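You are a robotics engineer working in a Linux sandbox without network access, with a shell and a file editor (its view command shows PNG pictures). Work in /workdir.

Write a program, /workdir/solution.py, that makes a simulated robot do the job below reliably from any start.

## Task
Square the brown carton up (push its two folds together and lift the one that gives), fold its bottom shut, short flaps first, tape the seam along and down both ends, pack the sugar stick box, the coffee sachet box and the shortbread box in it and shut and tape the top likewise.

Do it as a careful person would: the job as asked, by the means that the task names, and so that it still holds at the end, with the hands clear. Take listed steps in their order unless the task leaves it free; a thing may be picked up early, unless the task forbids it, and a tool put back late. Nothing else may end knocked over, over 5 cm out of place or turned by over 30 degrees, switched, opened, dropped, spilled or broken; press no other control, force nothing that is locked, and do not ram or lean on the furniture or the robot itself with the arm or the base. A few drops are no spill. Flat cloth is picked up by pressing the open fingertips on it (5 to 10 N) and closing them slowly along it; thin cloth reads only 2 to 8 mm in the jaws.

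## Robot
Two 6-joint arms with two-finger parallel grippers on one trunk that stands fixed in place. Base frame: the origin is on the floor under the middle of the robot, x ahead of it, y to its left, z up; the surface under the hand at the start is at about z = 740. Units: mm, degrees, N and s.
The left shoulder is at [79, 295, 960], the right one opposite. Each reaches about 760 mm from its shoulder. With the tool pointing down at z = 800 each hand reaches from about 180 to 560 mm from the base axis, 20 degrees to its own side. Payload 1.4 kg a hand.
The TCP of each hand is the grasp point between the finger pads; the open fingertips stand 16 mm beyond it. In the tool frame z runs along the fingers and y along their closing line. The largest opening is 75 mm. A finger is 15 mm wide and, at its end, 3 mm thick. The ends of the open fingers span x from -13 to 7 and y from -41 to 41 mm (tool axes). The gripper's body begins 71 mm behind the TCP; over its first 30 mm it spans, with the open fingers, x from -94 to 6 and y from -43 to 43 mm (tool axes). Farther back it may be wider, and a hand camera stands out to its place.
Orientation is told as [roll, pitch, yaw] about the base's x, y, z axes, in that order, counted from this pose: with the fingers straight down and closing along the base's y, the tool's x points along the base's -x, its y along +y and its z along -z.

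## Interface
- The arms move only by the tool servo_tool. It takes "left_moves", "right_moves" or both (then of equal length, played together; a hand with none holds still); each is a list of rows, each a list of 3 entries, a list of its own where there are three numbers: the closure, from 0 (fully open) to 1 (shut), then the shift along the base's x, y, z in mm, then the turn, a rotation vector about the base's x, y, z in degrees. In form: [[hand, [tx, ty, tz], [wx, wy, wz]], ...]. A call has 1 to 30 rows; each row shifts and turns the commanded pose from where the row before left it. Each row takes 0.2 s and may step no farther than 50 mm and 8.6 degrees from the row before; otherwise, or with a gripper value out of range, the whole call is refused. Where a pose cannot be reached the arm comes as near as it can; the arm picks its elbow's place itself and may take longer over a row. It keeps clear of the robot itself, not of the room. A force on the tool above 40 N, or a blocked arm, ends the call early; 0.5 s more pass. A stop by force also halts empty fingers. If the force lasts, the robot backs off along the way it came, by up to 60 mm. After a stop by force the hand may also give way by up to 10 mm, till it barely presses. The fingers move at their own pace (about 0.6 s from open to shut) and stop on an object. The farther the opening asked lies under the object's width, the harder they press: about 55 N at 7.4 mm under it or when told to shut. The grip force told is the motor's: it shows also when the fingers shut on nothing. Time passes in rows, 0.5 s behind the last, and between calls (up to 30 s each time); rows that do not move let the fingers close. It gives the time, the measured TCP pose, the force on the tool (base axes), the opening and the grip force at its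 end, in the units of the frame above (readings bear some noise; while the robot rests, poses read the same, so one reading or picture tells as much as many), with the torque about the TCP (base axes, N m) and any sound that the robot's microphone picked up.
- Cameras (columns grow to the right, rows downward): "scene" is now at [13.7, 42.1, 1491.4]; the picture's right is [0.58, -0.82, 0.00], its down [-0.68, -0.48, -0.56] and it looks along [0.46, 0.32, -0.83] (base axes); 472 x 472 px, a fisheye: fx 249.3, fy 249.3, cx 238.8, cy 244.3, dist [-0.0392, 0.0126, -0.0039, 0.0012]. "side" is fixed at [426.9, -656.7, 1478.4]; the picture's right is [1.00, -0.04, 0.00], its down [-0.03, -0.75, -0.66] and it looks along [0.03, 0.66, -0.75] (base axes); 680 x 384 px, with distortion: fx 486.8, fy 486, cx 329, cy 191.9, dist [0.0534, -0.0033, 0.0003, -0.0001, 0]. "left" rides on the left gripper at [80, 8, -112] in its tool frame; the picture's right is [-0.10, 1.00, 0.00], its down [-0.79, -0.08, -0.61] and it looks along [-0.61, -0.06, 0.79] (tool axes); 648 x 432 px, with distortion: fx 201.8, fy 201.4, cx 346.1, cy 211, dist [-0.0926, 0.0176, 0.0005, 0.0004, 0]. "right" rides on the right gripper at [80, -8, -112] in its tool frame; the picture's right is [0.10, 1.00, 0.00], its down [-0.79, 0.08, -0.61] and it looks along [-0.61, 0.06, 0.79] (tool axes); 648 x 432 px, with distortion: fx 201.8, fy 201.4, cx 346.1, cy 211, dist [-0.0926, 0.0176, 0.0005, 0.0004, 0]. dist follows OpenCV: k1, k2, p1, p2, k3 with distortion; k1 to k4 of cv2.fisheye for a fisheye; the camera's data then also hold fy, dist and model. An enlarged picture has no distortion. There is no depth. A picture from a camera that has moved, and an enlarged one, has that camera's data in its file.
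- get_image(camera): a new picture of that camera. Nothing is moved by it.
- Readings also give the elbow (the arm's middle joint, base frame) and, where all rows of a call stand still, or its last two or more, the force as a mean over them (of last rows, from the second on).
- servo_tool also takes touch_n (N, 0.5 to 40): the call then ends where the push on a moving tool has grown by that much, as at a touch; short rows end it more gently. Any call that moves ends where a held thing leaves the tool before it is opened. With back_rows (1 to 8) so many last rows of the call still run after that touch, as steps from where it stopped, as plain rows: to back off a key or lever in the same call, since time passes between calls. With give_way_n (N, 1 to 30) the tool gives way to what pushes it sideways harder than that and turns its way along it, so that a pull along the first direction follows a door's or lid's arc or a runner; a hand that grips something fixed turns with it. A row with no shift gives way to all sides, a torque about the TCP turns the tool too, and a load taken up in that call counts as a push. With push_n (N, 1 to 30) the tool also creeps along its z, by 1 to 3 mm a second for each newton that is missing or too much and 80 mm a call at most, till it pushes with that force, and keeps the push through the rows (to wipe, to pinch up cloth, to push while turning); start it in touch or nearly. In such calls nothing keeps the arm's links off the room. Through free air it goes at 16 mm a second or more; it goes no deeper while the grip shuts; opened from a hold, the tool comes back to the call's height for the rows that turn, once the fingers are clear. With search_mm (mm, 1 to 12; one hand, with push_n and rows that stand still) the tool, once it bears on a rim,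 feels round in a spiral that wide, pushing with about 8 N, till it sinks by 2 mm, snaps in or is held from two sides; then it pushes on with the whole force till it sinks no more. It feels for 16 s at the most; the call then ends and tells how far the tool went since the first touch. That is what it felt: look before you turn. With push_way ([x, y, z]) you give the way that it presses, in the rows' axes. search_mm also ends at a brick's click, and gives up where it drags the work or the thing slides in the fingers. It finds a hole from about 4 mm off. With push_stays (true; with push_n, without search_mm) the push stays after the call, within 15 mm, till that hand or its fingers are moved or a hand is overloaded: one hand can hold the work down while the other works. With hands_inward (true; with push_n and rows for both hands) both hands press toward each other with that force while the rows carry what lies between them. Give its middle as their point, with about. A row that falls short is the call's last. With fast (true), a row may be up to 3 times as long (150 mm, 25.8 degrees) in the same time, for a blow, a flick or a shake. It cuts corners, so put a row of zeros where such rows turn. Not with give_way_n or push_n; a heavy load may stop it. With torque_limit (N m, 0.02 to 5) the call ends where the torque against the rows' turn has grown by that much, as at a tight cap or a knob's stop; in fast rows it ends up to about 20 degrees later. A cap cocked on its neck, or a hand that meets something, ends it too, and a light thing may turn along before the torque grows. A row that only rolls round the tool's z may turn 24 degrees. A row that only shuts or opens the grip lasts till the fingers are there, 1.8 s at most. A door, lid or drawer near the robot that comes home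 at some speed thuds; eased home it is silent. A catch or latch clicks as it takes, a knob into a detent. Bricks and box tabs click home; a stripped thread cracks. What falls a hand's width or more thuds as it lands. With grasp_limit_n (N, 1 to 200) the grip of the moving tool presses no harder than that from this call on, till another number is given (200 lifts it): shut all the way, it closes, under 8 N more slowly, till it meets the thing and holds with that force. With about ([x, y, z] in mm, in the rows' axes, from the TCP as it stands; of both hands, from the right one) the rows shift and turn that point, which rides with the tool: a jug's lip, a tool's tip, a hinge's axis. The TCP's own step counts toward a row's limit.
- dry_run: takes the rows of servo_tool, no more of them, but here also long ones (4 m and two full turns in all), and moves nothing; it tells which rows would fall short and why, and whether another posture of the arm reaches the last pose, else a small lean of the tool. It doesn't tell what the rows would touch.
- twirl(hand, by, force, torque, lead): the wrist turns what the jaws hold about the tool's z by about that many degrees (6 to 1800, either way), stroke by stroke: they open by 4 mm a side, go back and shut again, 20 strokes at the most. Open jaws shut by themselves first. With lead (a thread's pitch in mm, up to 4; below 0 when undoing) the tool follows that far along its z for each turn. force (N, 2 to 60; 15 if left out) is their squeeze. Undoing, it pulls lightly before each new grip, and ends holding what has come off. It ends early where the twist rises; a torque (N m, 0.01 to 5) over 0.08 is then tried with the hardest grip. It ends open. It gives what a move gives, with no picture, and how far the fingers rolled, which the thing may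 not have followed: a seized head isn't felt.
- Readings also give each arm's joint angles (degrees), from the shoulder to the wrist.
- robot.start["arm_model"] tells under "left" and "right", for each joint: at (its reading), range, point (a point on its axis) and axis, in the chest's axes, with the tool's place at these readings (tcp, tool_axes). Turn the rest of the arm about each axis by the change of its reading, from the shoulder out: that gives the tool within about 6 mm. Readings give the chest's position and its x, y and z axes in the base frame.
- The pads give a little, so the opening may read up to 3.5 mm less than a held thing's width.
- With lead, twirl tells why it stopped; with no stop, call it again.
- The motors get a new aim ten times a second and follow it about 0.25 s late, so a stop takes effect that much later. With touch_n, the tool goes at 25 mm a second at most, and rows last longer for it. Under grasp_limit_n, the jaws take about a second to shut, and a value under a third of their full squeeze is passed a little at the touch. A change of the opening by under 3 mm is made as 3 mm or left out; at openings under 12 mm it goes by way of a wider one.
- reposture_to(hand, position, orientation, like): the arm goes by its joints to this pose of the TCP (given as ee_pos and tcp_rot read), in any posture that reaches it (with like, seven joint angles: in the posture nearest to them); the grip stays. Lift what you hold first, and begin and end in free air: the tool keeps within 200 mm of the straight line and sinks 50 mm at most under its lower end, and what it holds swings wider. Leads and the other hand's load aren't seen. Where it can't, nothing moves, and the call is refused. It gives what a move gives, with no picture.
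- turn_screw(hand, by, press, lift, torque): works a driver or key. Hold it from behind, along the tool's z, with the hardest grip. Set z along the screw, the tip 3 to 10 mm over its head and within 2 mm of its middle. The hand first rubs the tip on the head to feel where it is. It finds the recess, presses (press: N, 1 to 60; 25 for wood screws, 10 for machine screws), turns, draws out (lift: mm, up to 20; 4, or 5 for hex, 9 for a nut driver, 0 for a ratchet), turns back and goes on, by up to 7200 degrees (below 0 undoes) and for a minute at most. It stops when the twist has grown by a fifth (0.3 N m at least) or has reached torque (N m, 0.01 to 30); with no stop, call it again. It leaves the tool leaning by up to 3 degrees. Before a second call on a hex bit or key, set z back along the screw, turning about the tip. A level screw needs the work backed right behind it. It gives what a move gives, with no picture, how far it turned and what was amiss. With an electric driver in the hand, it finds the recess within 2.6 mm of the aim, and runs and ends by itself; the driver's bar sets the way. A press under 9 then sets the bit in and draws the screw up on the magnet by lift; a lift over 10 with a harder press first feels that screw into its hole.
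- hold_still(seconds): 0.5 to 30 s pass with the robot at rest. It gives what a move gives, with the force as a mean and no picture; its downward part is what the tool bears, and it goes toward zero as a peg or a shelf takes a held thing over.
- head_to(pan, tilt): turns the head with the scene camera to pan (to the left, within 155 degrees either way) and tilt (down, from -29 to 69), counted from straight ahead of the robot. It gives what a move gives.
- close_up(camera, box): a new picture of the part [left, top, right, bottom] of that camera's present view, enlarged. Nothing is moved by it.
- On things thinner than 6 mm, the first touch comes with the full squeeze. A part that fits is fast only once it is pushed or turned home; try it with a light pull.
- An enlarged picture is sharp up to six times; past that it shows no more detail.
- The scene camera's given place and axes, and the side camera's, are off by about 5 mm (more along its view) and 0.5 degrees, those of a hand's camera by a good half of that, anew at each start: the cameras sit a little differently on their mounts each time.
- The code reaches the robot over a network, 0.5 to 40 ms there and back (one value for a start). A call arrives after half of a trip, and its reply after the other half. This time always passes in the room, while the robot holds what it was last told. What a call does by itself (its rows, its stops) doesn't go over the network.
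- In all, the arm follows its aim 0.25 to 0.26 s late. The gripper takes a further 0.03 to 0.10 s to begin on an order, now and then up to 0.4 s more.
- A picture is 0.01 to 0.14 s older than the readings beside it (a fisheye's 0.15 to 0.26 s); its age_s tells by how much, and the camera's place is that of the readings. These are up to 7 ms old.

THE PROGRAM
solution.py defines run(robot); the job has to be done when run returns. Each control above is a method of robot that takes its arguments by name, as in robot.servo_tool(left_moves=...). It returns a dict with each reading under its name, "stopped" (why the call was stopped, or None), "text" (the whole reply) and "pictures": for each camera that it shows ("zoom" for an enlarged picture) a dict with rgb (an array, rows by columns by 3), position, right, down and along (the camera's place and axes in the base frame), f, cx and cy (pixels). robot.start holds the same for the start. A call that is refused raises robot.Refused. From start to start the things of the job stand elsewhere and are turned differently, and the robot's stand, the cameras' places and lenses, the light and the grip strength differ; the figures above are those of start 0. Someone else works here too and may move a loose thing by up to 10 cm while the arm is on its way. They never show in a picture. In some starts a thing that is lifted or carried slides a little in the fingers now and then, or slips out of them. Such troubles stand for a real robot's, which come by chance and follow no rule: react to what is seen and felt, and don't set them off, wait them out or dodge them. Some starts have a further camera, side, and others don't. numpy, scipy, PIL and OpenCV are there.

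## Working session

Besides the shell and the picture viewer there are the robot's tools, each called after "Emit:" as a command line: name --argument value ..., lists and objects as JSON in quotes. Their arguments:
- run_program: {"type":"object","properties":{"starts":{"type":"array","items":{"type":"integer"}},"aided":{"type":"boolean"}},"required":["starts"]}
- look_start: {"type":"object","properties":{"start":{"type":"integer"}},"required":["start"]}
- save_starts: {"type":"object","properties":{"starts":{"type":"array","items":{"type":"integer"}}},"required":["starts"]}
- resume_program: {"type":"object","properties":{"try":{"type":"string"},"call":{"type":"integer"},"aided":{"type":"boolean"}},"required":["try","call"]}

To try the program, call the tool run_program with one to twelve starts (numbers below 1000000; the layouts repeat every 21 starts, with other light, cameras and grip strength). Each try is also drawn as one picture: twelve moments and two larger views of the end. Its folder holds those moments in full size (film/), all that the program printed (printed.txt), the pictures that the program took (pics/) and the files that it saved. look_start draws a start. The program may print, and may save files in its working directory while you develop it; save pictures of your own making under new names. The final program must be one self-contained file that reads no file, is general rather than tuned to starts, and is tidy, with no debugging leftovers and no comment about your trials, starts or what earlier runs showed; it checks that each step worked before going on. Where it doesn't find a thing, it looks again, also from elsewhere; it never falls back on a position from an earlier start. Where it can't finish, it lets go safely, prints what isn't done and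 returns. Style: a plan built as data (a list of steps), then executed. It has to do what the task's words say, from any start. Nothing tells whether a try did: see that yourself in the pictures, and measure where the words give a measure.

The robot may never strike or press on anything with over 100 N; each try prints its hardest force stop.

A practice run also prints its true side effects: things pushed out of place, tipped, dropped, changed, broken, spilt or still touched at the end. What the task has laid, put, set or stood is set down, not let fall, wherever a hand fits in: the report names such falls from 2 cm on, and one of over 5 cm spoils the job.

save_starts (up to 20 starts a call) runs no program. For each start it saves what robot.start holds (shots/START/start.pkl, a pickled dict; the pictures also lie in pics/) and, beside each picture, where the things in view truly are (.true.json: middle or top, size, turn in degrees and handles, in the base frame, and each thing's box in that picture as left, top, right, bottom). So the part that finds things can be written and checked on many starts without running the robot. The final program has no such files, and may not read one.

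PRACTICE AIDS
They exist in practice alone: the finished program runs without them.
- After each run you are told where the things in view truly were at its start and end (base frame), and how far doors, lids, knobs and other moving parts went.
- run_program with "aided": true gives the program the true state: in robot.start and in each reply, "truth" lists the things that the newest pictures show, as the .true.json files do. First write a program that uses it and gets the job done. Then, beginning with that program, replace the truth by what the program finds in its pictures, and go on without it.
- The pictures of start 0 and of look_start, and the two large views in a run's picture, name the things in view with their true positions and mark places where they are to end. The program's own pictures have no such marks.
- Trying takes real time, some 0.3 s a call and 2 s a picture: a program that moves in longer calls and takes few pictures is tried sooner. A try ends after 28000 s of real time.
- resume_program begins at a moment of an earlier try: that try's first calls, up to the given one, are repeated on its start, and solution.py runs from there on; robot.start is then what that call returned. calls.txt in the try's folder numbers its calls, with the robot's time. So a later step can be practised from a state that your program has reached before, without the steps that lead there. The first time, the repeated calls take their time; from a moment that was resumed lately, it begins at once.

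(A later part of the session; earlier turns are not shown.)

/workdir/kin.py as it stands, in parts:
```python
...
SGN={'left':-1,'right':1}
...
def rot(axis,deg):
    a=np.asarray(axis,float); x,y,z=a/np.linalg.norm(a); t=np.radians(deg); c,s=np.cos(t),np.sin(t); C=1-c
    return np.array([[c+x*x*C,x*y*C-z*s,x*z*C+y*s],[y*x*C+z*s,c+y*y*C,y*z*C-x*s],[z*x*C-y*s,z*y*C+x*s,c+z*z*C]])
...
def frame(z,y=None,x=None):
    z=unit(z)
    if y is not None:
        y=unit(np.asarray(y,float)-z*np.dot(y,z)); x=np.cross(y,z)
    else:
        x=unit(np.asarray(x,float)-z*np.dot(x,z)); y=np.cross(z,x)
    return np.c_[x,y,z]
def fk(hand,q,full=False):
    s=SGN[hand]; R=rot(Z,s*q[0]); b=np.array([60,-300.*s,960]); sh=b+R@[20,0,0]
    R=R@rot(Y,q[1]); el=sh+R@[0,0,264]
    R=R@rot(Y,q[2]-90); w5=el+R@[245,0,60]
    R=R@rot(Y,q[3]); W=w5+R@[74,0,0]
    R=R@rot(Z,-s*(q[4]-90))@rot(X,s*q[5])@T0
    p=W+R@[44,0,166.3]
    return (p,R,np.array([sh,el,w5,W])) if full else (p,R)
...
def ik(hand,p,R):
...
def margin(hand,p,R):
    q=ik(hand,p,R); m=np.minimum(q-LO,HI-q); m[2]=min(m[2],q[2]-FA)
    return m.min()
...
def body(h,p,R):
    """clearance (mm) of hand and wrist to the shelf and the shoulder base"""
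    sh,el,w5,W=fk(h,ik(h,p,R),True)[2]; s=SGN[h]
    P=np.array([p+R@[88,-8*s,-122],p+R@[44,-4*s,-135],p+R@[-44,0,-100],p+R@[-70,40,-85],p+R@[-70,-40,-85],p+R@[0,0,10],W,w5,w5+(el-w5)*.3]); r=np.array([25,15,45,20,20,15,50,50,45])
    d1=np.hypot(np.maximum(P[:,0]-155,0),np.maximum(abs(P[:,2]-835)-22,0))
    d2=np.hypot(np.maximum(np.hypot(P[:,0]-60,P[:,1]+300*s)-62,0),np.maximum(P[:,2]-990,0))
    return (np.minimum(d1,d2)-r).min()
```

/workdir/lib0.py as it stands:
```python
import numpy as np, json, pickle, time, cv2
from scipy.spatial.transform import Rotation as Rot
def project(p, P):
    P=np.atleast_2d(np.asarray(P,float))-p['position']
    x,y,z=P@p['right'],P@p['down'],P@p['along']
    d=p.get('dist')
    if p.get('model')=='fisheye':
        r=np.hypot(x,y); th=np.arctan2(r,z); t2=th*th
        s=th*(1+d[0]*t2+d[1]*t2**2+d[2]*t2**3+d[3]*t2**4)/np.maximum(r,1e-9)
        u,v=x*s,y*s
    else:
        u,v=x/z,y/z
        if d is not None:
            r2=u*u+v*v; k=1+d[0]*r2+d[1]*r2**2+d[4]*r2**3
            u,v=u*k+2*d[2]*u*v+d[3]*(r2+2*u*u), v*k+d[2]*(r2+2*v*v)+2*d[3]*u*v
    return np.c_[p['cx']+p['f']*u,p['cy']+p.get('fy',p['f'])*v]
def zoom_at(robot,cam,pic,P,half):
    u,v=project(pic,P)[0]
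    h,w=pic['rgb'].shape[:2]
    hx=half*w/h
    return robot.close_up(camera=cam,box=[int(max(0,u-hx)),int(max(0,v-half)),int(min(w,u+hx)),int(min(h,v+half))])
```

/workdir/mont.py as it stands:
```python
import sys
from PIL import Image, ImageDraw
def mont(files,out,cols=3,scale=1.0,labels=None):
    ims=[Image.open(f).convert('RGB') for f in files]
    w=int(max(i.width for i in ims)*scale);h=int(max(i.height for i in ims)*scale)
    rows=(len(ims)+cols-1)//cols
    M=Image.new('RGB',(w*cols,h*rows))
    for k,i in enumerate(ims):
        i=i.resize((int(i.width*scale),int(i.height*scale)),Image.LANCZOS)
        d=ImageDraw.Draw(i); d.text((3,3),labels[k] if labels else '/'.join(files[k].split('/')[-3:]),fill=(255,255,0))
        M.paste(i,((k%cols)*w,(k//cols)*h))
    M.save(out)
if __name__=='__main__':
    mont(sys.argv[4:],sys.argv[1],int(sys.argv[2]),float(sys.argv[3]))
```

```bash
cd /workdir; cat > geo.py <<'E'
from kin import *
import cv2
def _seg(a,b,n): return np.linspace(a,b,n)
def hand(h,p,R,w=0.):
    """dict part -> points (base frame)"""
    s=SGN[h]; P={}
    for nm,sg in (('f+',1),('f-',-1)):
        pts=[]
        for z in np.linspace(16,-65,15):
            k=(16-z)/81; x0,x1=-8-86*k,7-k; th=3+22*k
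            for x in np.linspace(x0,x1,7): pts.append([x,sg*w/2,z])
            for x,tt in ((x0,3+6*k),(x1,3+6*k),(x0*.7+x1*.3,th),(x0*.3+x1*.7,th)): pts.append([x,sg*(w/2+tt),z])
        pts=np.array(pts); P[nm+'tip']=pts[pts[:,2]>-2]; P[nm]=pts[pts[:,2]<=-2]
    P['rail']=np.array([[x,y,z] for x in np.linspace(-94,6,6) for y in np.linspace(-43,43,5) for z in (-71,-101)])
    an=np.linspace(0,2*np.pi,12,endpoint=False)
    P['body']=np.array([[-44+30*np.cos(a),30*np.sin(a),z] for a in an for z in (-115,-135,-155)])
    P['cam']=np.r_[[[88+x,-8*s+y,-122+z] for x in (-13,13) for y in (-13,13) for z in (-13,13)],_seg([-14,0,-138],[75,-8*s,-125],6)]
    P={k:p+v@R.T for k,v in P.items()}
    if margin(h,p,R)>-15:
        sh,el,w5,W=fk(h,ik(h,p,R),True)[2]
        S=np.array([[x,y,z] for x in (-1,0,1) for y in (-1,0,1) for z in (-1,0,1) if x or y or z]); S=S/np.linalg.norm(S,axis=1)[:,None]
        P['wrist']=np.r_[W+42*S,w5+42*S,(W+w5)/2+42*S]; P['fore']=np.concatenate([w5+(el-w5)*k+35*S for k in (.2,.4,.6,.8,1)])
    return P
def box(c,R,size): return (np.asarray(c,float),np.asarray(R,float),np.asarray(size,float)/2)
def carton(c,B,al=90,fl={}):
    """c: centre of front wall's outer face; B columns a,t,n (n from front wall into tube); fl: lb,rb,fb,bb,lt,.. degrees"""
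    a,t,n=B.T; x=np.radians(al); d=a*np.cos(x)+n*np.sin(x); e=n*np.cos(x)-a*np.sin(x); o=c+n*3.5; out={}
    W={'f':(o,a,-n,240,51),'b':(o+170*d,a,n,240,51),'l':(o-120*a+85*d,d,e,170,47),'r':(o+120*a+85*d,d,-e,170,47)}
    for k,(m,u,nn,L,hh) in W.items():
        out[k+'W']=box(m+nn*1.75,np.c_[u,t,nn],(L,101 if hh>50 else 94,3.5))
        for q,sg in (('b',-1),('t',1)):
            f=np.radians(fl.get(k+q,0)); v=sg*t*np.cos(f)-nn*np.sin(f); w=nn*np.cos(f)+sg*t*np.sin(f)
            out[k+q]=box(m+sg*t*hh+v*43+w*1.75,np.c_[u,v,w],(L-6,86,3.5))
    return out
def sdist(P,bx):
    c,R,h=bx; d=abs((P-c)@R)-h
    return (np.linalg.norm(np.maximum(d,0),axis=1)+np.minimum(d.max(1),0)).min()
TABLE={'table':box([600,0,700],np.eye(3),(760,1600,80))}
def near(H,world,lim=8):
    out=[(round(sdist(P,bx)),k,n) for k,P in H.items() for n,bx in world.items()]
    return ' '.join(f'{k}/{n}:{d}' for d,k,n in sorted(out) if d<lim)
def handgap(A,Bb):
    from scipy.spatial import cKDTree
    return cKDTree(np.concatenate(list(A.values()))).query(np.concatenate(list(Bb.values())))[0].min()
def check(tag,world,lim=8,**hs):
    Hs={h:hand(h,*v) for h,v in hs.items()}
    print(tag,*[f'| {h[0]} m{margin(h,*hs[h][:2]):.0f} b{body(h,*hs[h][:2]):.0f} '+near(H,{**TABLE,**world},lim) for h,H in Hs.items()],f'| gap {handgap(*Hs.values()):.0f}' if len(Hs)>1 else '')
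    return Hs
def draw(frames,path='v/a.png',sc=.55):
    ims=[]
    for world,Hs in frames:
        col=[]
        for (u,v,o) in ((-Y,X,(-500,150)),(-Y,Z,(-500,700)),(X,Z,(50,700))):
            im=np.full((int(560*sc),int(1000*sc),3),255,np.uint8); f=lambda P:np.c_[(P@u-o[0])*sc,im.shape[0]-(P@v-o[1])*sc].astype(np.int32)
            for n,(c,R,h) in world.items():
                C=np.array([c+R@(h*[x,y,z]) for x in (-1,1) for y in (-1,1) for z in (-1,1)]); cv2.polylines(im,[cv2.convexHull(f(C))],True,(30,90,160),1)
            for h,H in Hs.items():
                for k,P in H.items():
                    if k!='fore': cv2.polylines(im,[cv2.convexHull(f(P))],True,(200,0,0) if h=='left' else (0,130,0),1)
            if v is Z: cv2.line(im,(0,int(im.shape[0]-40*sc)),(im.shape[1],int(im.shape[0]-40*sc)),(0,0,0))
            col.append(im)
        ims.append(np.hstack(col))
    cv2.imwrite(path,np.vstack(ims))
E
cat > v/t1.py <<'E'
import sys; sys.path.insert(0,'/workdir')
from geo import *; from bot import at
c=np.array([472,-63,740.]); y=np.radians(-86); a=np.array([np.cos(y),np.sin(y),0]); t=np.cross(Z,a); B=np.c_[a,t,Z]
def P(al): x=np.radians(al); return c+a*120+Z*7+170*(a*np.cos(x)+Z*np.sin(x))+a*3.5*np.sin(x)
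oR=(-8-10,0,16-9.5)
for al,ln,pi in ((2,40,0),(13,40,5),(45,25,15),(90,10,20),(90,0,25)):
    RR=rot(a,pi)@rot(t,ln)@frame(-Z,x=a)
    check(al,carton(c,B,al),right=(at(P(al),RR,oR),RR,0))
fr=[]
for f,pi,yw in ((0,50,-50),(30,55,-45),(60,60,-35),(90,62,-30),(120,65,-30)):
  for ro in (0,80,-80):
    x=np.radians(f); Q=c-a*120-t*47+Z*45+65*(-t*np.cos(x)+a*np.sin(x))+(-a*np.cos(x)-t*np.sin(x))*4
    RL=rot(Z,yw)@rot(a,pi)@frame(-Z,y=-a)@rot(Z,ro); W=carton(c,B,90,{'lb':f})
    Hs=check((f,ro),W,left=(at(Q,RL),RL,0),right=(at(P(90),RR,oR),RR,0))
E
python3 v/t1.py
```

```text
2 | r m0 b279 f+tip/table:-10 f-tip/table:-10 f+tip/rW:1 f-tip/rW:1 f+tip/bW:2 f-tip/bW:2 f+/table:7 f-/table:7 
13 | r m-1 b271 f+tip/rW:1 f-tip/rW:1 f+tip/bW:2 f-tip/bW:2 
45 | r m14 b240 f+tip/bW:2 f+tip/rW:2 f-tip/rW:2 f-tip/bW:3 
90 | r m40 b233 f+tip/bW:2 f+tip/rW:3 f-tip/bW:3 f-tip/rW:3 
90 | r m44 b224 f+tip/bW:1 f-tip/bW:2 f+tip/rW:4 f-tip/rW:4 
(0, 0) | l m26 b65 f+/lb:-2 f+tip/lb:-2 f-/lb:-2 f-tip/lb:-1 rail/bb:1 f-/bb:5 rail/lb:6 | r m44 b224 f+tip/bW:1 f-tip/bW:2 f+tip/rW:4 f-tip/rW:4 | gap 177
(0, 80) | l m19 b38 f+tip/lb:-2 f-tip/lb:-2 f+/lb:1 f-/lb:4 | r m44 b224 f+tip/bW:1 f-tip/bW:2 f+tip/rW:4 f-tip/rW:4 | gap 204
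(0, -80) | l m23 b27 f+tip/lb:-2 f-tip/lb:-2 | r m44 b224 f+tip/bW:1 f-tip/bW:2 f+tip/rW:4 f-tip/rW:4 | gap 229
(30, 0) | l m28 b65 f+tip/lb:-2 f-tip/lb:-2 f-/lb:0 f+/lb:1 rail/bb:2 f+/bb:5 f-/bb:5 | r m44 b224 f+tip/bW:1 f-tip/bW:2 f+tip/rW:4 f-tip/rW:4 | gap 153
(30, 80) | l m25 b28 f+tip/lb:-2 f-tip/lb:-1 f+/lb:7 | r m44 b224 f+tip/bW:1 f-tip/bW:2 f+tip/rW:4 f-tip/rW:4 | gap 181
(30, -80) | l m24 b29 f-tip/lb:-2 f+tip/lb:-1 | r m44 b224 f+tip/bW:1 f-tip/bW:2 f+tip/rW:4 f-tip/rW:4 | gap 206
(60, 0) | l m34 b69 f+tip/lb:-2 f-tip/lb:-2 f+/lb:4 f-/lb:4 rail/bb:4 body/bb:7 f+/bb:7 f-/bb:7 | r m44 b224 f+tip/bW:1 f-tip/bW:2 f+tip/rW:4 f-tip/rW:4 | gap 126
(60, 80) | l m32 b28 f+tip/lb:-1 f-tip/lb:0 | r m44 b224 f+tip/bW:1 f-tip/bW:2 f+tip/rW:4 f-tip/rW:4 | gap 150
(60, -80) | l m24 b46 f-tip/lb:-2 f+tip/lb:-1 | r m44 b224 f+tip/bW:1 f-tip/bW:2 f+tip/rW:4 f-tip/rW:4 | gap 181
(90, 0) | l m38 b78 f+tip/lb:-2 f-tip/lb:-2 body/bb:1 f+/lb:3 f-/lb:5 rail/bb:5 f+/bb:7 f-/bb:7 rail/lb:7 wrist/bb:7 | r m44 b224 f+tip/bW:1 f-tip/bW:2 f+tip/rW:4 f-tip/rW:4 | gap 106
(90, 80) | l m34 b38 f+tip/lb:-1 f-tip/lb:-1 | r m44 b224 f+tip/bW:1 f-tip/bW:2 f+tip/rW:4 f-tip/rW:4 | gap 124
(90, -80) | l m25 b57 f+tip/lb:-2 f-/lb:-2 f-tip/lb:-1 f+/lb:0 f-/lW:5 f+/lW:7 | r m44 b224 f+tip/bW:1 f-tip/bW:2 f+tip/rW:4 f-tip/rW:4 | gap 164
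(120, 0) | l m33 b88 f+tip/lb:-2 body/bb:-1 f+/lb:-1 f-tip/lb:-1 rail/lW:-1 rail/lb:1 rail/bb:3 f-/lb:4 cam/table:6 rail/bW:7 | r m44 b224 f+tip/bW:1 f-tip/bW:2 f+tip/rW:4 f-tip/rW:4 | gap 111
(120, 80) | l m29 b49 f+tip/lb:-1 f-tip/lb:-1 f+/lb:4 f-/lb:6 | r m44 b224 f+tip/bW:1 f-tip/bW:2 f+tip/rW:4 f-tip/rW:4 | gap 118
(120, -80) | l m22 b72 f+/lW:-2 f-/lW:-2 f+/lb:-1 f+tip/lb:-1 f-/lb:-1 f-tip/lb:-1 rail/lW:6 rail/lb:7 | r m44 b224 f+tip/bW:1 f-tip/bW:2 f+tip/rW:4 f-tip/rW:4 | gap 169
```

```bash
cd /workdir; ls; cat bot.py
```

```text
__pycache__
bot.py
dev.py
fitk.py
geo.py
gun.py
kin.py
last.sh
lib0.py
mont.py
overview.py
pics
runs
shots
solution.py
start0
v
from kin import *
from lib0 import project
import json, pickle
np.set_printoptions(precision=1,suppress=True,linewidth=200)
H=('left','right')
def rv(A,B): return Rot.from_matrix(B@A.T).as_rotvec(degrees=True)
def rvm(w): return Rot.from_rotvec(w,degrees=True).as_matrix()
class Bot:
    def __init__(s,robot):
        s.robot=robot; s.r=robot.start; s.T={}; s.n=0; s.pics=dict(robot.start.get('pictures',{})); s.note(s.r)
        s.cmd={}; s.log={}; s.raw=[]
        for h in H: s.sync(h); s.cmd[h][2]=0. if s.r[h+'_grip_width']>70 else 1.
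    def resume(s,run,n):
        L=pickle.load(open(f'/workdir/runs/{run}/cmdlog.pkl','rb')); s.cmd=L[max(k for k in L if k<=n)]; s.n=n; s.log={k:v for k,v in L.items() if k<=n}
    def keep(s):
        s.log[s.n]={h:list(c) for h,c in s.cmd.items()}; pickle.dump(s.log,open('cmdlog.pkl','wb'))
    def sync(s,h):
        g=s.cmd[h][2] if h in s.cmd else 0.
        s.cmd[h]=[*s.pose(h),g]
    def pose(s,h): return np.array(s.r[h+'_ee_pos']),rpy2R(s.r[h+'_tcp_rot'])
    def F(s,h): return np.array(s.r[h+'_wrist_force'])
    def note(s,r):
        if 'left_ee_pos' in r: s.r=r
        for t in r.get('truth',[]): s.T[t['name'].replace('brown carton ','')]=dict(t,n=s.n)
        s.pics.update(r.get('pictures',{}))
        return r
    def call(s,name,**k):
        s.n+=1
        return s.note(getattr(s.robot,name)(**k))
    def jump(s,h,p,R,like=None):
        k={} if like is None else {'like':like}
        r=s.call('reposture_to',hand=h,position=[float(x) for x in p],orientation=[float(x) for x in R2rpy(R)],**k)
        s.cmd[h][:2]=np.array(p,float),R; s.keep()
        return r
    def go(s,left=None,right=None,step=25,turn=6,tag='',**k):
        """left/right: list of waypoints (p,R,g); None entries keep the former value"""
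        W={h:w for h,w in zip(H,(left,right)) if w is not None}
        W={h:([w] if isinstance(w,tuple) else w) for h,w in W.items()}
        n=max(len(w) for w in W.values()); rows={h:[] for h in W}; track={h:[] for h in W}
        cur={h:list(s.cmd[h]) for h in W}
        for i in range(n):
            nxt={}
            for h in W:
                w=tuple(W[h][min(i,len(W[h])-1)])+(None,None)
                nxt[h]=[cur[h][j] if w[j] is None else w[j] for j in range(3)]; nxt[h][0]=np.asarray(nxt[h][0],float)
            m=int(max(1,max(np.ceil(max(np.linalg.norm(nxt[h][0]-cur[h][0])/step,np.linalg.norm(rv(cur[h][1],nxt[h][1]))/turn)-1e-6) for h in W)))
            for h in W:
                d=(nxt[h][0]-cur[h][0])/m; w=rv(cur[h][1],nxt[h][1])/m
                for j in range(1,m+1):
                    rows[h].append([float(nxt[h][2]),d.tolist(),w.tolist()]); track[h].append([cur[h][0]+d*j,rvm(w*j)@cur[h][1],nxt[h][2]])
                cur[h]=nxt[h]
        N=len(next(iter(rows.values())))
        for h in W:
            mg=[margin(h,t[0],t[1]) for t in track[h]]
            bd=min(body(h,t[0],t[1]) for t in track[h])
            if bd<3: print('!! body',tag,h,round(bd))
            if min(mg)<1: print('!! margin',tag,h,round(min(mg),1),int(np.argmin(mg)),N,ik(h,*track[h][int(np.argmin(mg))][:2]))
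        for a in range(0,N,30):
            r=s.call('servo_tool',**{h+'_moves':rows[h][a:a+30] for h in W},**k)
            for h in W: s.cmd[h]=list(track[h][min(a+30,N)-1])
            if r['stopped'] or 'out of reach' in r['text']:
                print('!!',tag,r['stopped'],[l[:200] for l in r['text'].split('\n') if 'out of reach' in l])
                for h in W: s.sync(h)
                break
        if not r['stopped'] and 'out of reach' not in r['text']:
            for h in W: s.raw.append((h,s.cmd[h][0],s.cmd[h][1],q6(r,h),s.F(h),np.array(r[h+'_moment'])))
            pickle.dump(s.raw,open('raw.pkl','wb'))
        s.keep(); s.show(tag,list(W))
        return r
    def show(s,tag,hands=H):
        r=s.r
        ex=[l for l in r['text'].split('\n') if l.split(':')[0] not in ('time_s','chest position','chest axes','head pan, tilt') and not l.startswith(('left_','right_')) and 'allow a turn' not in l]
        print(f'#{s.n} t={r["time_s"]}',tag,' | '.join(f'{h[0]} p{s.pose(h)[0]} e{s.pose(h)[0]-s.cmd[h][0]} er{rv(s.cmd[h][1],s.pose(h)[1])} F{s.F(h)} w{r[h+"_grip_width"]}' for h in hands),(r['stopped'] or '')[:90],*[e for e in ex if e!=r['stopped']])
    def pic(s,cam): return s.call('get_image',camera=cam)['pictures'][cam]
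    def zoom(s,cam,P,half):
        pic=s.pics[cam]
        u,v=project(pic,P)[0]; h,w=pic['rgb'].shape[:2]; hx=half*w/h
        u=np.clip(u,hx,w-hx); v=np.clip(v,half,h-half)
        return s.call('close_up',camera=cam,box=[int(u-hx),int(v-half),int(u+hx),int(v+half)])['pictures']['zoom']
    def angles(s):
        c=s.T.get('brown carton',{})
        print('   truth',c.get('centre'),c.get('yaw'),c.get('tilt'),'' if c.get('n')==s.n else 'OLD',' '.join(''.join(w[0] for w in k.split()[:-1])+('W' if 'wall' in k else '')+'='+str(t['now']) for k,t in sorted(s.T.items()) if 'now' in t and t['n']==s.n and abs(t['now'])>.5))

def at(P,R,o=(0,0,16)): return np.asarray(P,float)-R@np.array(o,float)
CAMP={'left':np.array([80,8,-112.]),'right':np.array([80,-8,-112.])}
CAMR={'left':np.c_[[-.10,1,0],[-.79,-.08,-.61],[-.61,-.06,.79]],'right':np.c_[[.10,1,0],[-.79,.08,-.61],[-.61,.06,.79]]}
```

```bash
cd /workdir; cat kin.py; cat geo.py; cat gun.py; cat v/erect025.py; cat v/t1.py; cat last.sh
```

```text
import numpy as np
from scipy.spatial.transform import Rotation as Rot
R0=np.diag([-1.,1,-1]); T0=np.array([[0,0,1.],[0,1,0],[-1,0,0]])
X,Y,Z=np.eye(3)
SGN={'left':-1,'right':1}
LO=np.array([-148,-88,2,-88,2,-118.]); HI=np.array([173,118,175,88,178,118.])
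def rot(axis,deg):
    a=np.asarray(axis,float); x,y,z=a/np.linalg.norm(a); t=np.radians(deg); c,s=np.cos(t),np.sin(t); C=1-c
    return np.array([[c+x*x*C,x*y*C-z*s,x*z*C+y*s],[y*x*C+z*s,c+y*y*C,y*z*C-x*s],[z*x*C-y*s,z*y*C+x*s,c+z*z*C]])
def rpy2R(e): return Rot.from_euler('xyz',e,degrees=True).as_matrix()@R0
def R2rpy(R): return Rot.from_matrix(R@R0).as_euler('xyz',degrees=True)
def unit(v): v=np.asarray(v,float); return v/np.linalg.norm(v)
def frame(z,y=None,x=None):
    z=unit(z)
    if y is not None:
        y=unit(np.asarray(y,float)-z*np.dot(y,z)); x=np.cross(y,z)
    else:
        x=unit(np.asarray(x,float)-z*np.dot(x,z)); y=np.cross(z,x)
    return np.c_[x,y,z]
def fk(hand,q,full=False):
    s=SGN[hand]; R=rot(Z,s*q[0]); b=np.array([60,-300.*s,960]); sh=b+R@[20,0,0]
    R=R@rot(Y,q[1]); el=sh+R@[0,0,264]
    R=R@rot(Y,q[2]-90); w5=el+R@[245,0,60]
    R=R@rot(Y,q[3]); W=w5+R@[74,0,0]
    R=R@rot(Z,-s*(q[4]-90))@rot(X,s*q[5])@T0
    p=W+R@[44,0,166.3]
    return (p,R,np.array([sh,el,w5,W])) if full else (p,R)
FL=np.hypot(245,60); FA=np.degrees(np.arctan2(60,245))
def ik(hand,p,R):
    s=SGN[hand]; W=np.asarray(p,float)-R@[44,0,166.3]-[60,-300.*s,960]
    a=np.degrees(np.arctan2(W[1],W[0])); M=rot(Z,-a)@R@T0.T
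    b=np.degrees(np.arcsin(np.clip(M[1,0],-1,1))); pit=np.degrees(np.arctan2(-M[2,0],M[0,0]))
    if pit<-120: pit+=360
    c=np.degrees(np.arctan2(-M[1,2],M[1,1]))
    r=np.hypot(W[0],W[1])-20-74*np.cos(np.radians(pit)); h=W[2]+74*np.sin(np.radians(pit))
    D=np.hypot(r,h); cs=(D*D-264**2-FL**2)/(2*264*FL)
    if cs>1: return np.array([s*a,90,FA-(D-264-FL),0,90-s*b,s*c])-[0,0,FA,0,0,0]
    e=np.degrees(np.arccos(max(cs,-1)))
    q2=np.degrees(np.arctan2(r,h)-np.arctan2(FL*np.sin(np.radians(e)),264+FL*cs)); q4=e+FA
    return np.array([s*a,q2,q4,pit+90-q2-q4,90-s*b,s*c])
def margin(hand,p,R):
    q=ik(hand,p,R); m=np.minimum(q-LO,HI-q); m[2]=min(m[2],q[2]-FA)
    return m.min()
def q6(r,hand): 
    q=r[hand+'_joint angles']; return np.array(q[:2]+q[3:])
KJ=np.array([80,80,80,15,12,10.])
def jac(h,q):
    p,R=fk(h,q); J=np.zeros((6,6))
    for i in range(6):
        d=np.zeros(6); d[i]=1e-3; p2,R2=fk(h,q+d)
        J[:3,i]=(p2-p)/1000/np.radians(1e-3); J[3:,i]=Rot.from_matrix(R2@R.T).as_rotvec()/np.radians(1e-3)
    return J
def ff(h,p,R,F,o=(0,0,16),M=(0,0,0)):
    """command that leaves the tool at (p,R) while it exerts F at tool point o"""
    assert margin(h,p,R)>0,('ik',h,p,ik(h,p,R))
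    q=ik(h,p,R); F=np.asarray(F,float); w=np.r_[F,np.cross(R@np.asarray(o,float)/1000,F)+M]
    return fk(h,q+np.degrees(jac(h,q).T@w/KJ))
def body(h,p,R):
    """clearance (mm) of hand and wrist to the shelf and the shoulder base"""
    sh,el,w5,W=fk(h,ik(h,p,R),True)[2]; s=SGN[h]
    P=np.array([p+R@[88,-8*s,-122],p+R@[44,-4*s,-135],p+R@[-44,0,-100],p+R@[-70,40,-85],p+R@[-70,-40,-85],p+R@[0,0,10],W,w5,w5+(el-w5)*.3]); r=np.array([25,15,45,20,20,15,50,50,45])
    d1=np.hypot(np.maximum(P[:,0]-155,0),np.maximum(abs(P[:,2]-835)-22,0))
    d2=np.hypot(np.maximum(np.hypot(P[:,0]-60,P[:,1]+300*s)-62,0),np.maximum(P[:,2]-990,0))
    return (np.minimum(d1,d2)-r).min()
from kin import *
import cv2
def _seg(a,b,n): return np.linspace(a,b,n)
def hand(h,p,R,w=0.):
    """dict part -> points (base frame)"""
    s=SGN[h]; P={}
    for nm,sg in (('f+',1),('f-',-1)):
        pts=[]
        for z in np.linspace(16,-65,15):
            k=(16-z)/81; x0,x1=-8-86*k,7-k; th=3+22*k
            for x in np.linspace(x0,x1,7): pts.append([x,sg*w/2,z])
            for x,tt in ((x0,3+6*k),(x1,3+6*k),(x0*.7+x1*.3,th),(x0*.3+x1*.7,th)): pts.append([x,sg*(w/2+tt),z])
        pts=np.array(pts); P[nm+'tip']=pts[pts[:,2]>-2]; P[nm]=pts[pts[:,2]<=-2]
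    P['rail']=np.array([[x,y,z] for x in np.linspace(-94,6,6) for y in np.linspace(-43,43,5) for z in (-71,-101)])
    an=np.linspace(0,2*np.pi,12,endpoint=False)
    P['body']=np.array([[-44+30*np.cos(a),30*np.sin(a),z] for a in an for z in (-115,-135,-155)])
    P['cam']=np.r_[[[88+x,-8*s+y,-122+z] for x in (-13,13) for y in (-13,13) for z in (-13,13)],_seg([-14,0,-138],[75,-8*s,-125],6)]
    P={k:p+v@R.T for k,v in P.items()}
    if margin(h,p,R)>-15:
        sh,el,w5,W=fk(h,ik(h,p,R),True)[2]
        S=np.array([[x,y,z] for x in (-1,0,1) for y in (-1,0,1) for z in (-1,0,1) if x or y or z]); S=S/np.linalg.norm(S,axis=1)[:,None]
        P['wrist']=np.r_[W+42*S,w5+42*S,(W+w5)/2+42*S]; P['fore']=np.concatenate([w5+(el-w5)*k+35*S for k in (.2,.4,.6,.8,1)])
    return P
def box(c,R,size): return (np.asarray(c,float),np.asarray(R,float),np.asarray(size,float)/2)
def carton(c,B,al=90,fl={}):
    """c: centre of front wall's outer face; B columns a,t,n (n from front wall into tube); fl: lb,rb,fb,bb,lt,.. degrees"""
    a,t,n=B.T; x=np.radians(al); d=a*np.cos(x)+n*np.sin(x); e=n*np.cos(x)-a*np.sin(x); o=c+n*3.5; out={}
    W={'f':(o,a,-n,240,51),'b':(o+170*d,a,n,240,51),'l':(o-120*a+85*d,d,e,170,47),'r':(o+120*a+85*d,d,-e,170,47)}
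    for k,(m,u,nn,L,hh) in W.items():
        out[k+'W']=box(m+nn*1.75,np.c_[u,t,nn],(L,101 if hh>50 else 94,3.5))
        for q,sg in (('b',-1),('t',1)):
            f=np.radians(fl.get(k+q,0)); v=sg*t*np.cos(f)-nn*np.sin(f); w=nn*np.cos(f)+sg*t*np.sin(f)
            out[k+q]=box(m+sg*t*hh+v*43+w*1.75,np.c_[u,v,w],(L-6,86,3.5))
    return out
def sdist(P,bx):
    c,R,h=bx; d=abs((P-c)@R)-h
    return (np.linalg.norm(np.maximum(d,0),axis=1)+np.minimum(d.max(1),0)).min()
TABLE={'table':box([600,0,700],np.eye(3),(760,1600,80))}
def near(H,world,lim=8):
    out=[(round(sdist(P,bx)),k,n) for k,P in H.items() for n,bx in world.items()]
    return ' '.join(f'{k}/{n}:{d}' for d,k,n in sorted(out) if d<lim)
def handgap(A,Bb):
    from scipy.spatial import cKDTree
    return cKDTree(np.concatenate(list(A.values()))).query(np.concatenate(list(Bb.values())))[0].min()
def check(tag,world,lim=8,**hs):
    Hs={h:hand(h,*v) for h,v in hs.items()}
    print(tag,*[f'| {h[0]} m{margin(h,*hs[h][:2]):.0f} b{body(h,*hs[h][:2]):.0f} '+near(H,{**TABLE,**world},lim) for h,H in Hs.items()],f'| gap {handgap(*Hs.values()):.0f}' if len(Hs)>1 else '')
    return Hs
def draw(frames,path='v/a.png',sc=.55):
    ims=[]
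    for world,Hs in frames:
        col=[]
        for (u,v,o) in ((-Y,X,(-500,150)),(-Y,Z,(-500,700)),(X,Z,(50,700))):
            im=np.full((int(560*sc),int(1000*sc),3),255,np.uint8); f=lambda P:np.c_[(P@u-o[0])*sc,im.shape[0]-(P@v-o[1])*sc].astype(np.int32)
            for n,(c,R,h) in world.items():
                C=np.array([c+R@(h*[x,y,z]) for x in (-1,1) for y in (-1,1) for z in (-1,1)]); cv2.polylines(im,[cv2.convexHull(f(C))],True,(30,90,160),1)
            for h,H in Hs.items():
                for k,P in H.items():
                    if k!='fore': cv2.polylines(im,[cv2.convexHull(f(P))],True,(200,0,0) if h=='left' else (0,130,0),1)
            if v is Z: cv2.line(im,(0,int(im.shape[0]-40*sc)),(im.shape[1],int(im.shape[0]-40*sc)),(0,0,0))
            col.append(im)
        ims.append(np.hstack(col))
    cv2.imwrite(path,np.vstack(ims))
from bot import *
RG=rot(Y,-40)@frame(-Z,x=-X)      # tool axes in gun frame (u,v,w)
GP=np.array([-42,-19,1.])         # TCP in gun frame
ROL=np.array([141.5,-50.5,1.])
def gunR(s,psi):
    """s draw direction; psi = lean of u from down toward -s"""
    x=np.radians(psi); u=-Z*np.cos(x)-s*np.sin(x); v=-s*np.cos(x)+Z*np.sin(x)
    return np.c_[u,v,np.cross(u,v)]
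def gpose(P,s,psi):
    G=gunR(s,psi); return np.asarray(P,float)+G@(GP-ROL),G@RG
def roller(p,R):
    G=R@RG.T; return p+G@(ROL-GP),G
import sys,warnings; sys.path.insert(0,'/workdir'); warnings.simplefilter('ignore')
from bot import *
def run(robot):
    b=Bot(robot); b.call('head_to',pan=-10,tilt=52); b.pic('scene')
    T=b.T['brown carton']; c=np.array(T['centre']); c[2]=740; y=np.radians(T['yaw']); a=np.array([np.cos(y),np.sin(y),0]); t=np.cross(Z,a)
    RL=rot(t,-32)@rot(a,0)@frame(-Z,y=-a); RR=rot(t,-4)@frame(-Z,y=-a)
    print(RL[:,2],RR[:,2])
    oL=(0,-3,16); oR=(0,5,6)
    Lf=c-a*120; Rf=c+a*290
    pl=at(Lf+Z*3.2,RL,oL); pr=at(Rf+Z*12,RR,oR)
    b.go(left=[(pl-a*12+Z*120,RL,1),(pl-a*12+Z*12,)],right=[(pr+a*15+Z*120,RR,1),(pr+a*15+Z*12,)],step=40,turn=8)
    b.go(left=ff('left',pl-a*12,RL,-Z*4),right=(pr+a*15,),step=8)
    b.go(left=ff('left',pl+a*4,RL,-Z*3+a*3),step=8); b.angles()
    b.go(left=ff('left',pl+a*4,RL,-Z*14+a*3),step=8); b.angles()
    pl=b.pose('left')[0]
    for f,dz in ((5,0),(12,10),(16,12),(20,14),(24,16),(28,18),(28,30)):
        b.go(left=ff('left',pl,RL,-Z*14+a*f*.7),right=[ff('right',pr+Z*dz,RR,-a*f,oR),(None,),(None,)],step=10,tag=f'f{f} dz{dz}'); b.angles()
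        print('      tilt L',rv(RL,b.pose('left')[1])@t,'R',rv(RR,b.pose('right')[1])@t,'dR',(b.pose('right')[0]-pr)@np.c_[a,t,Z],'dL',(b.pose('left')[0]-pl)@np.c_[a,t,Z])
import sys; sys.path.insert(0,'/workdir')
from geo import *; from bot import at
c=np.array([472,-63,740.]); y=np.radians(-86); a=np.array([np.cos(y),np.sin(y),0]); t=np.cross(Z,a); B=np.c_[a,t,Z]
def P(al): x=np.radians(al); return c+a*120+Z*7+170*(a*np.cos(x)+Z*np.sin(x))+a*3.5*np.sin(x)
oR=(-8-10,0,16-9.5)
for al,ln,pi in ((2,40,0),(13,40,5),(45,25,15),(90,10,20),(90,0,25)):
    RR=rot(a,pi)@rot(t,ln)@frame(-Z,x=a)
    check(al,carton(c,B,al),right=(at(P(al),RR,oR),RR,0))
fr=[]
for f,pi,yw in ((0,50,-50),(30,55,-45),(60,60,-35),(90,62,-30),(120,65,-30)):
  for ro in (0,80,-80):
    x=np.radians(f); Q=c-a*120-t*47+Z*45+65*(-t*np.cos(x)+a*np.sin(x))+(-a*np.cos(x)-t*np.sin(x))*4
    RL=rot(Z,yw)@rot(a,pi)@frame(-Z,y=-a)@rot(Z,ro); W=carton(c,B,90,{'lb':f})
    Hs=check((f,ro),W,left=(at(Q,RL),RL,0),right=(at(P(90),RR,oR),RR,0))
#!/bin/bash
# last.sh cols scale pattern [slice]  -> montage of newest run's pictures
R=${RUN:-$(ls -d runs/* | sort -t/ -k2 -V | tail -1)}
F=$(ls $R/pics/*$3*.png | grep -v /000_ | sed -n "${4:-1,\$}p")
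python3 mont.py v/a.png $1 $2 $F
```

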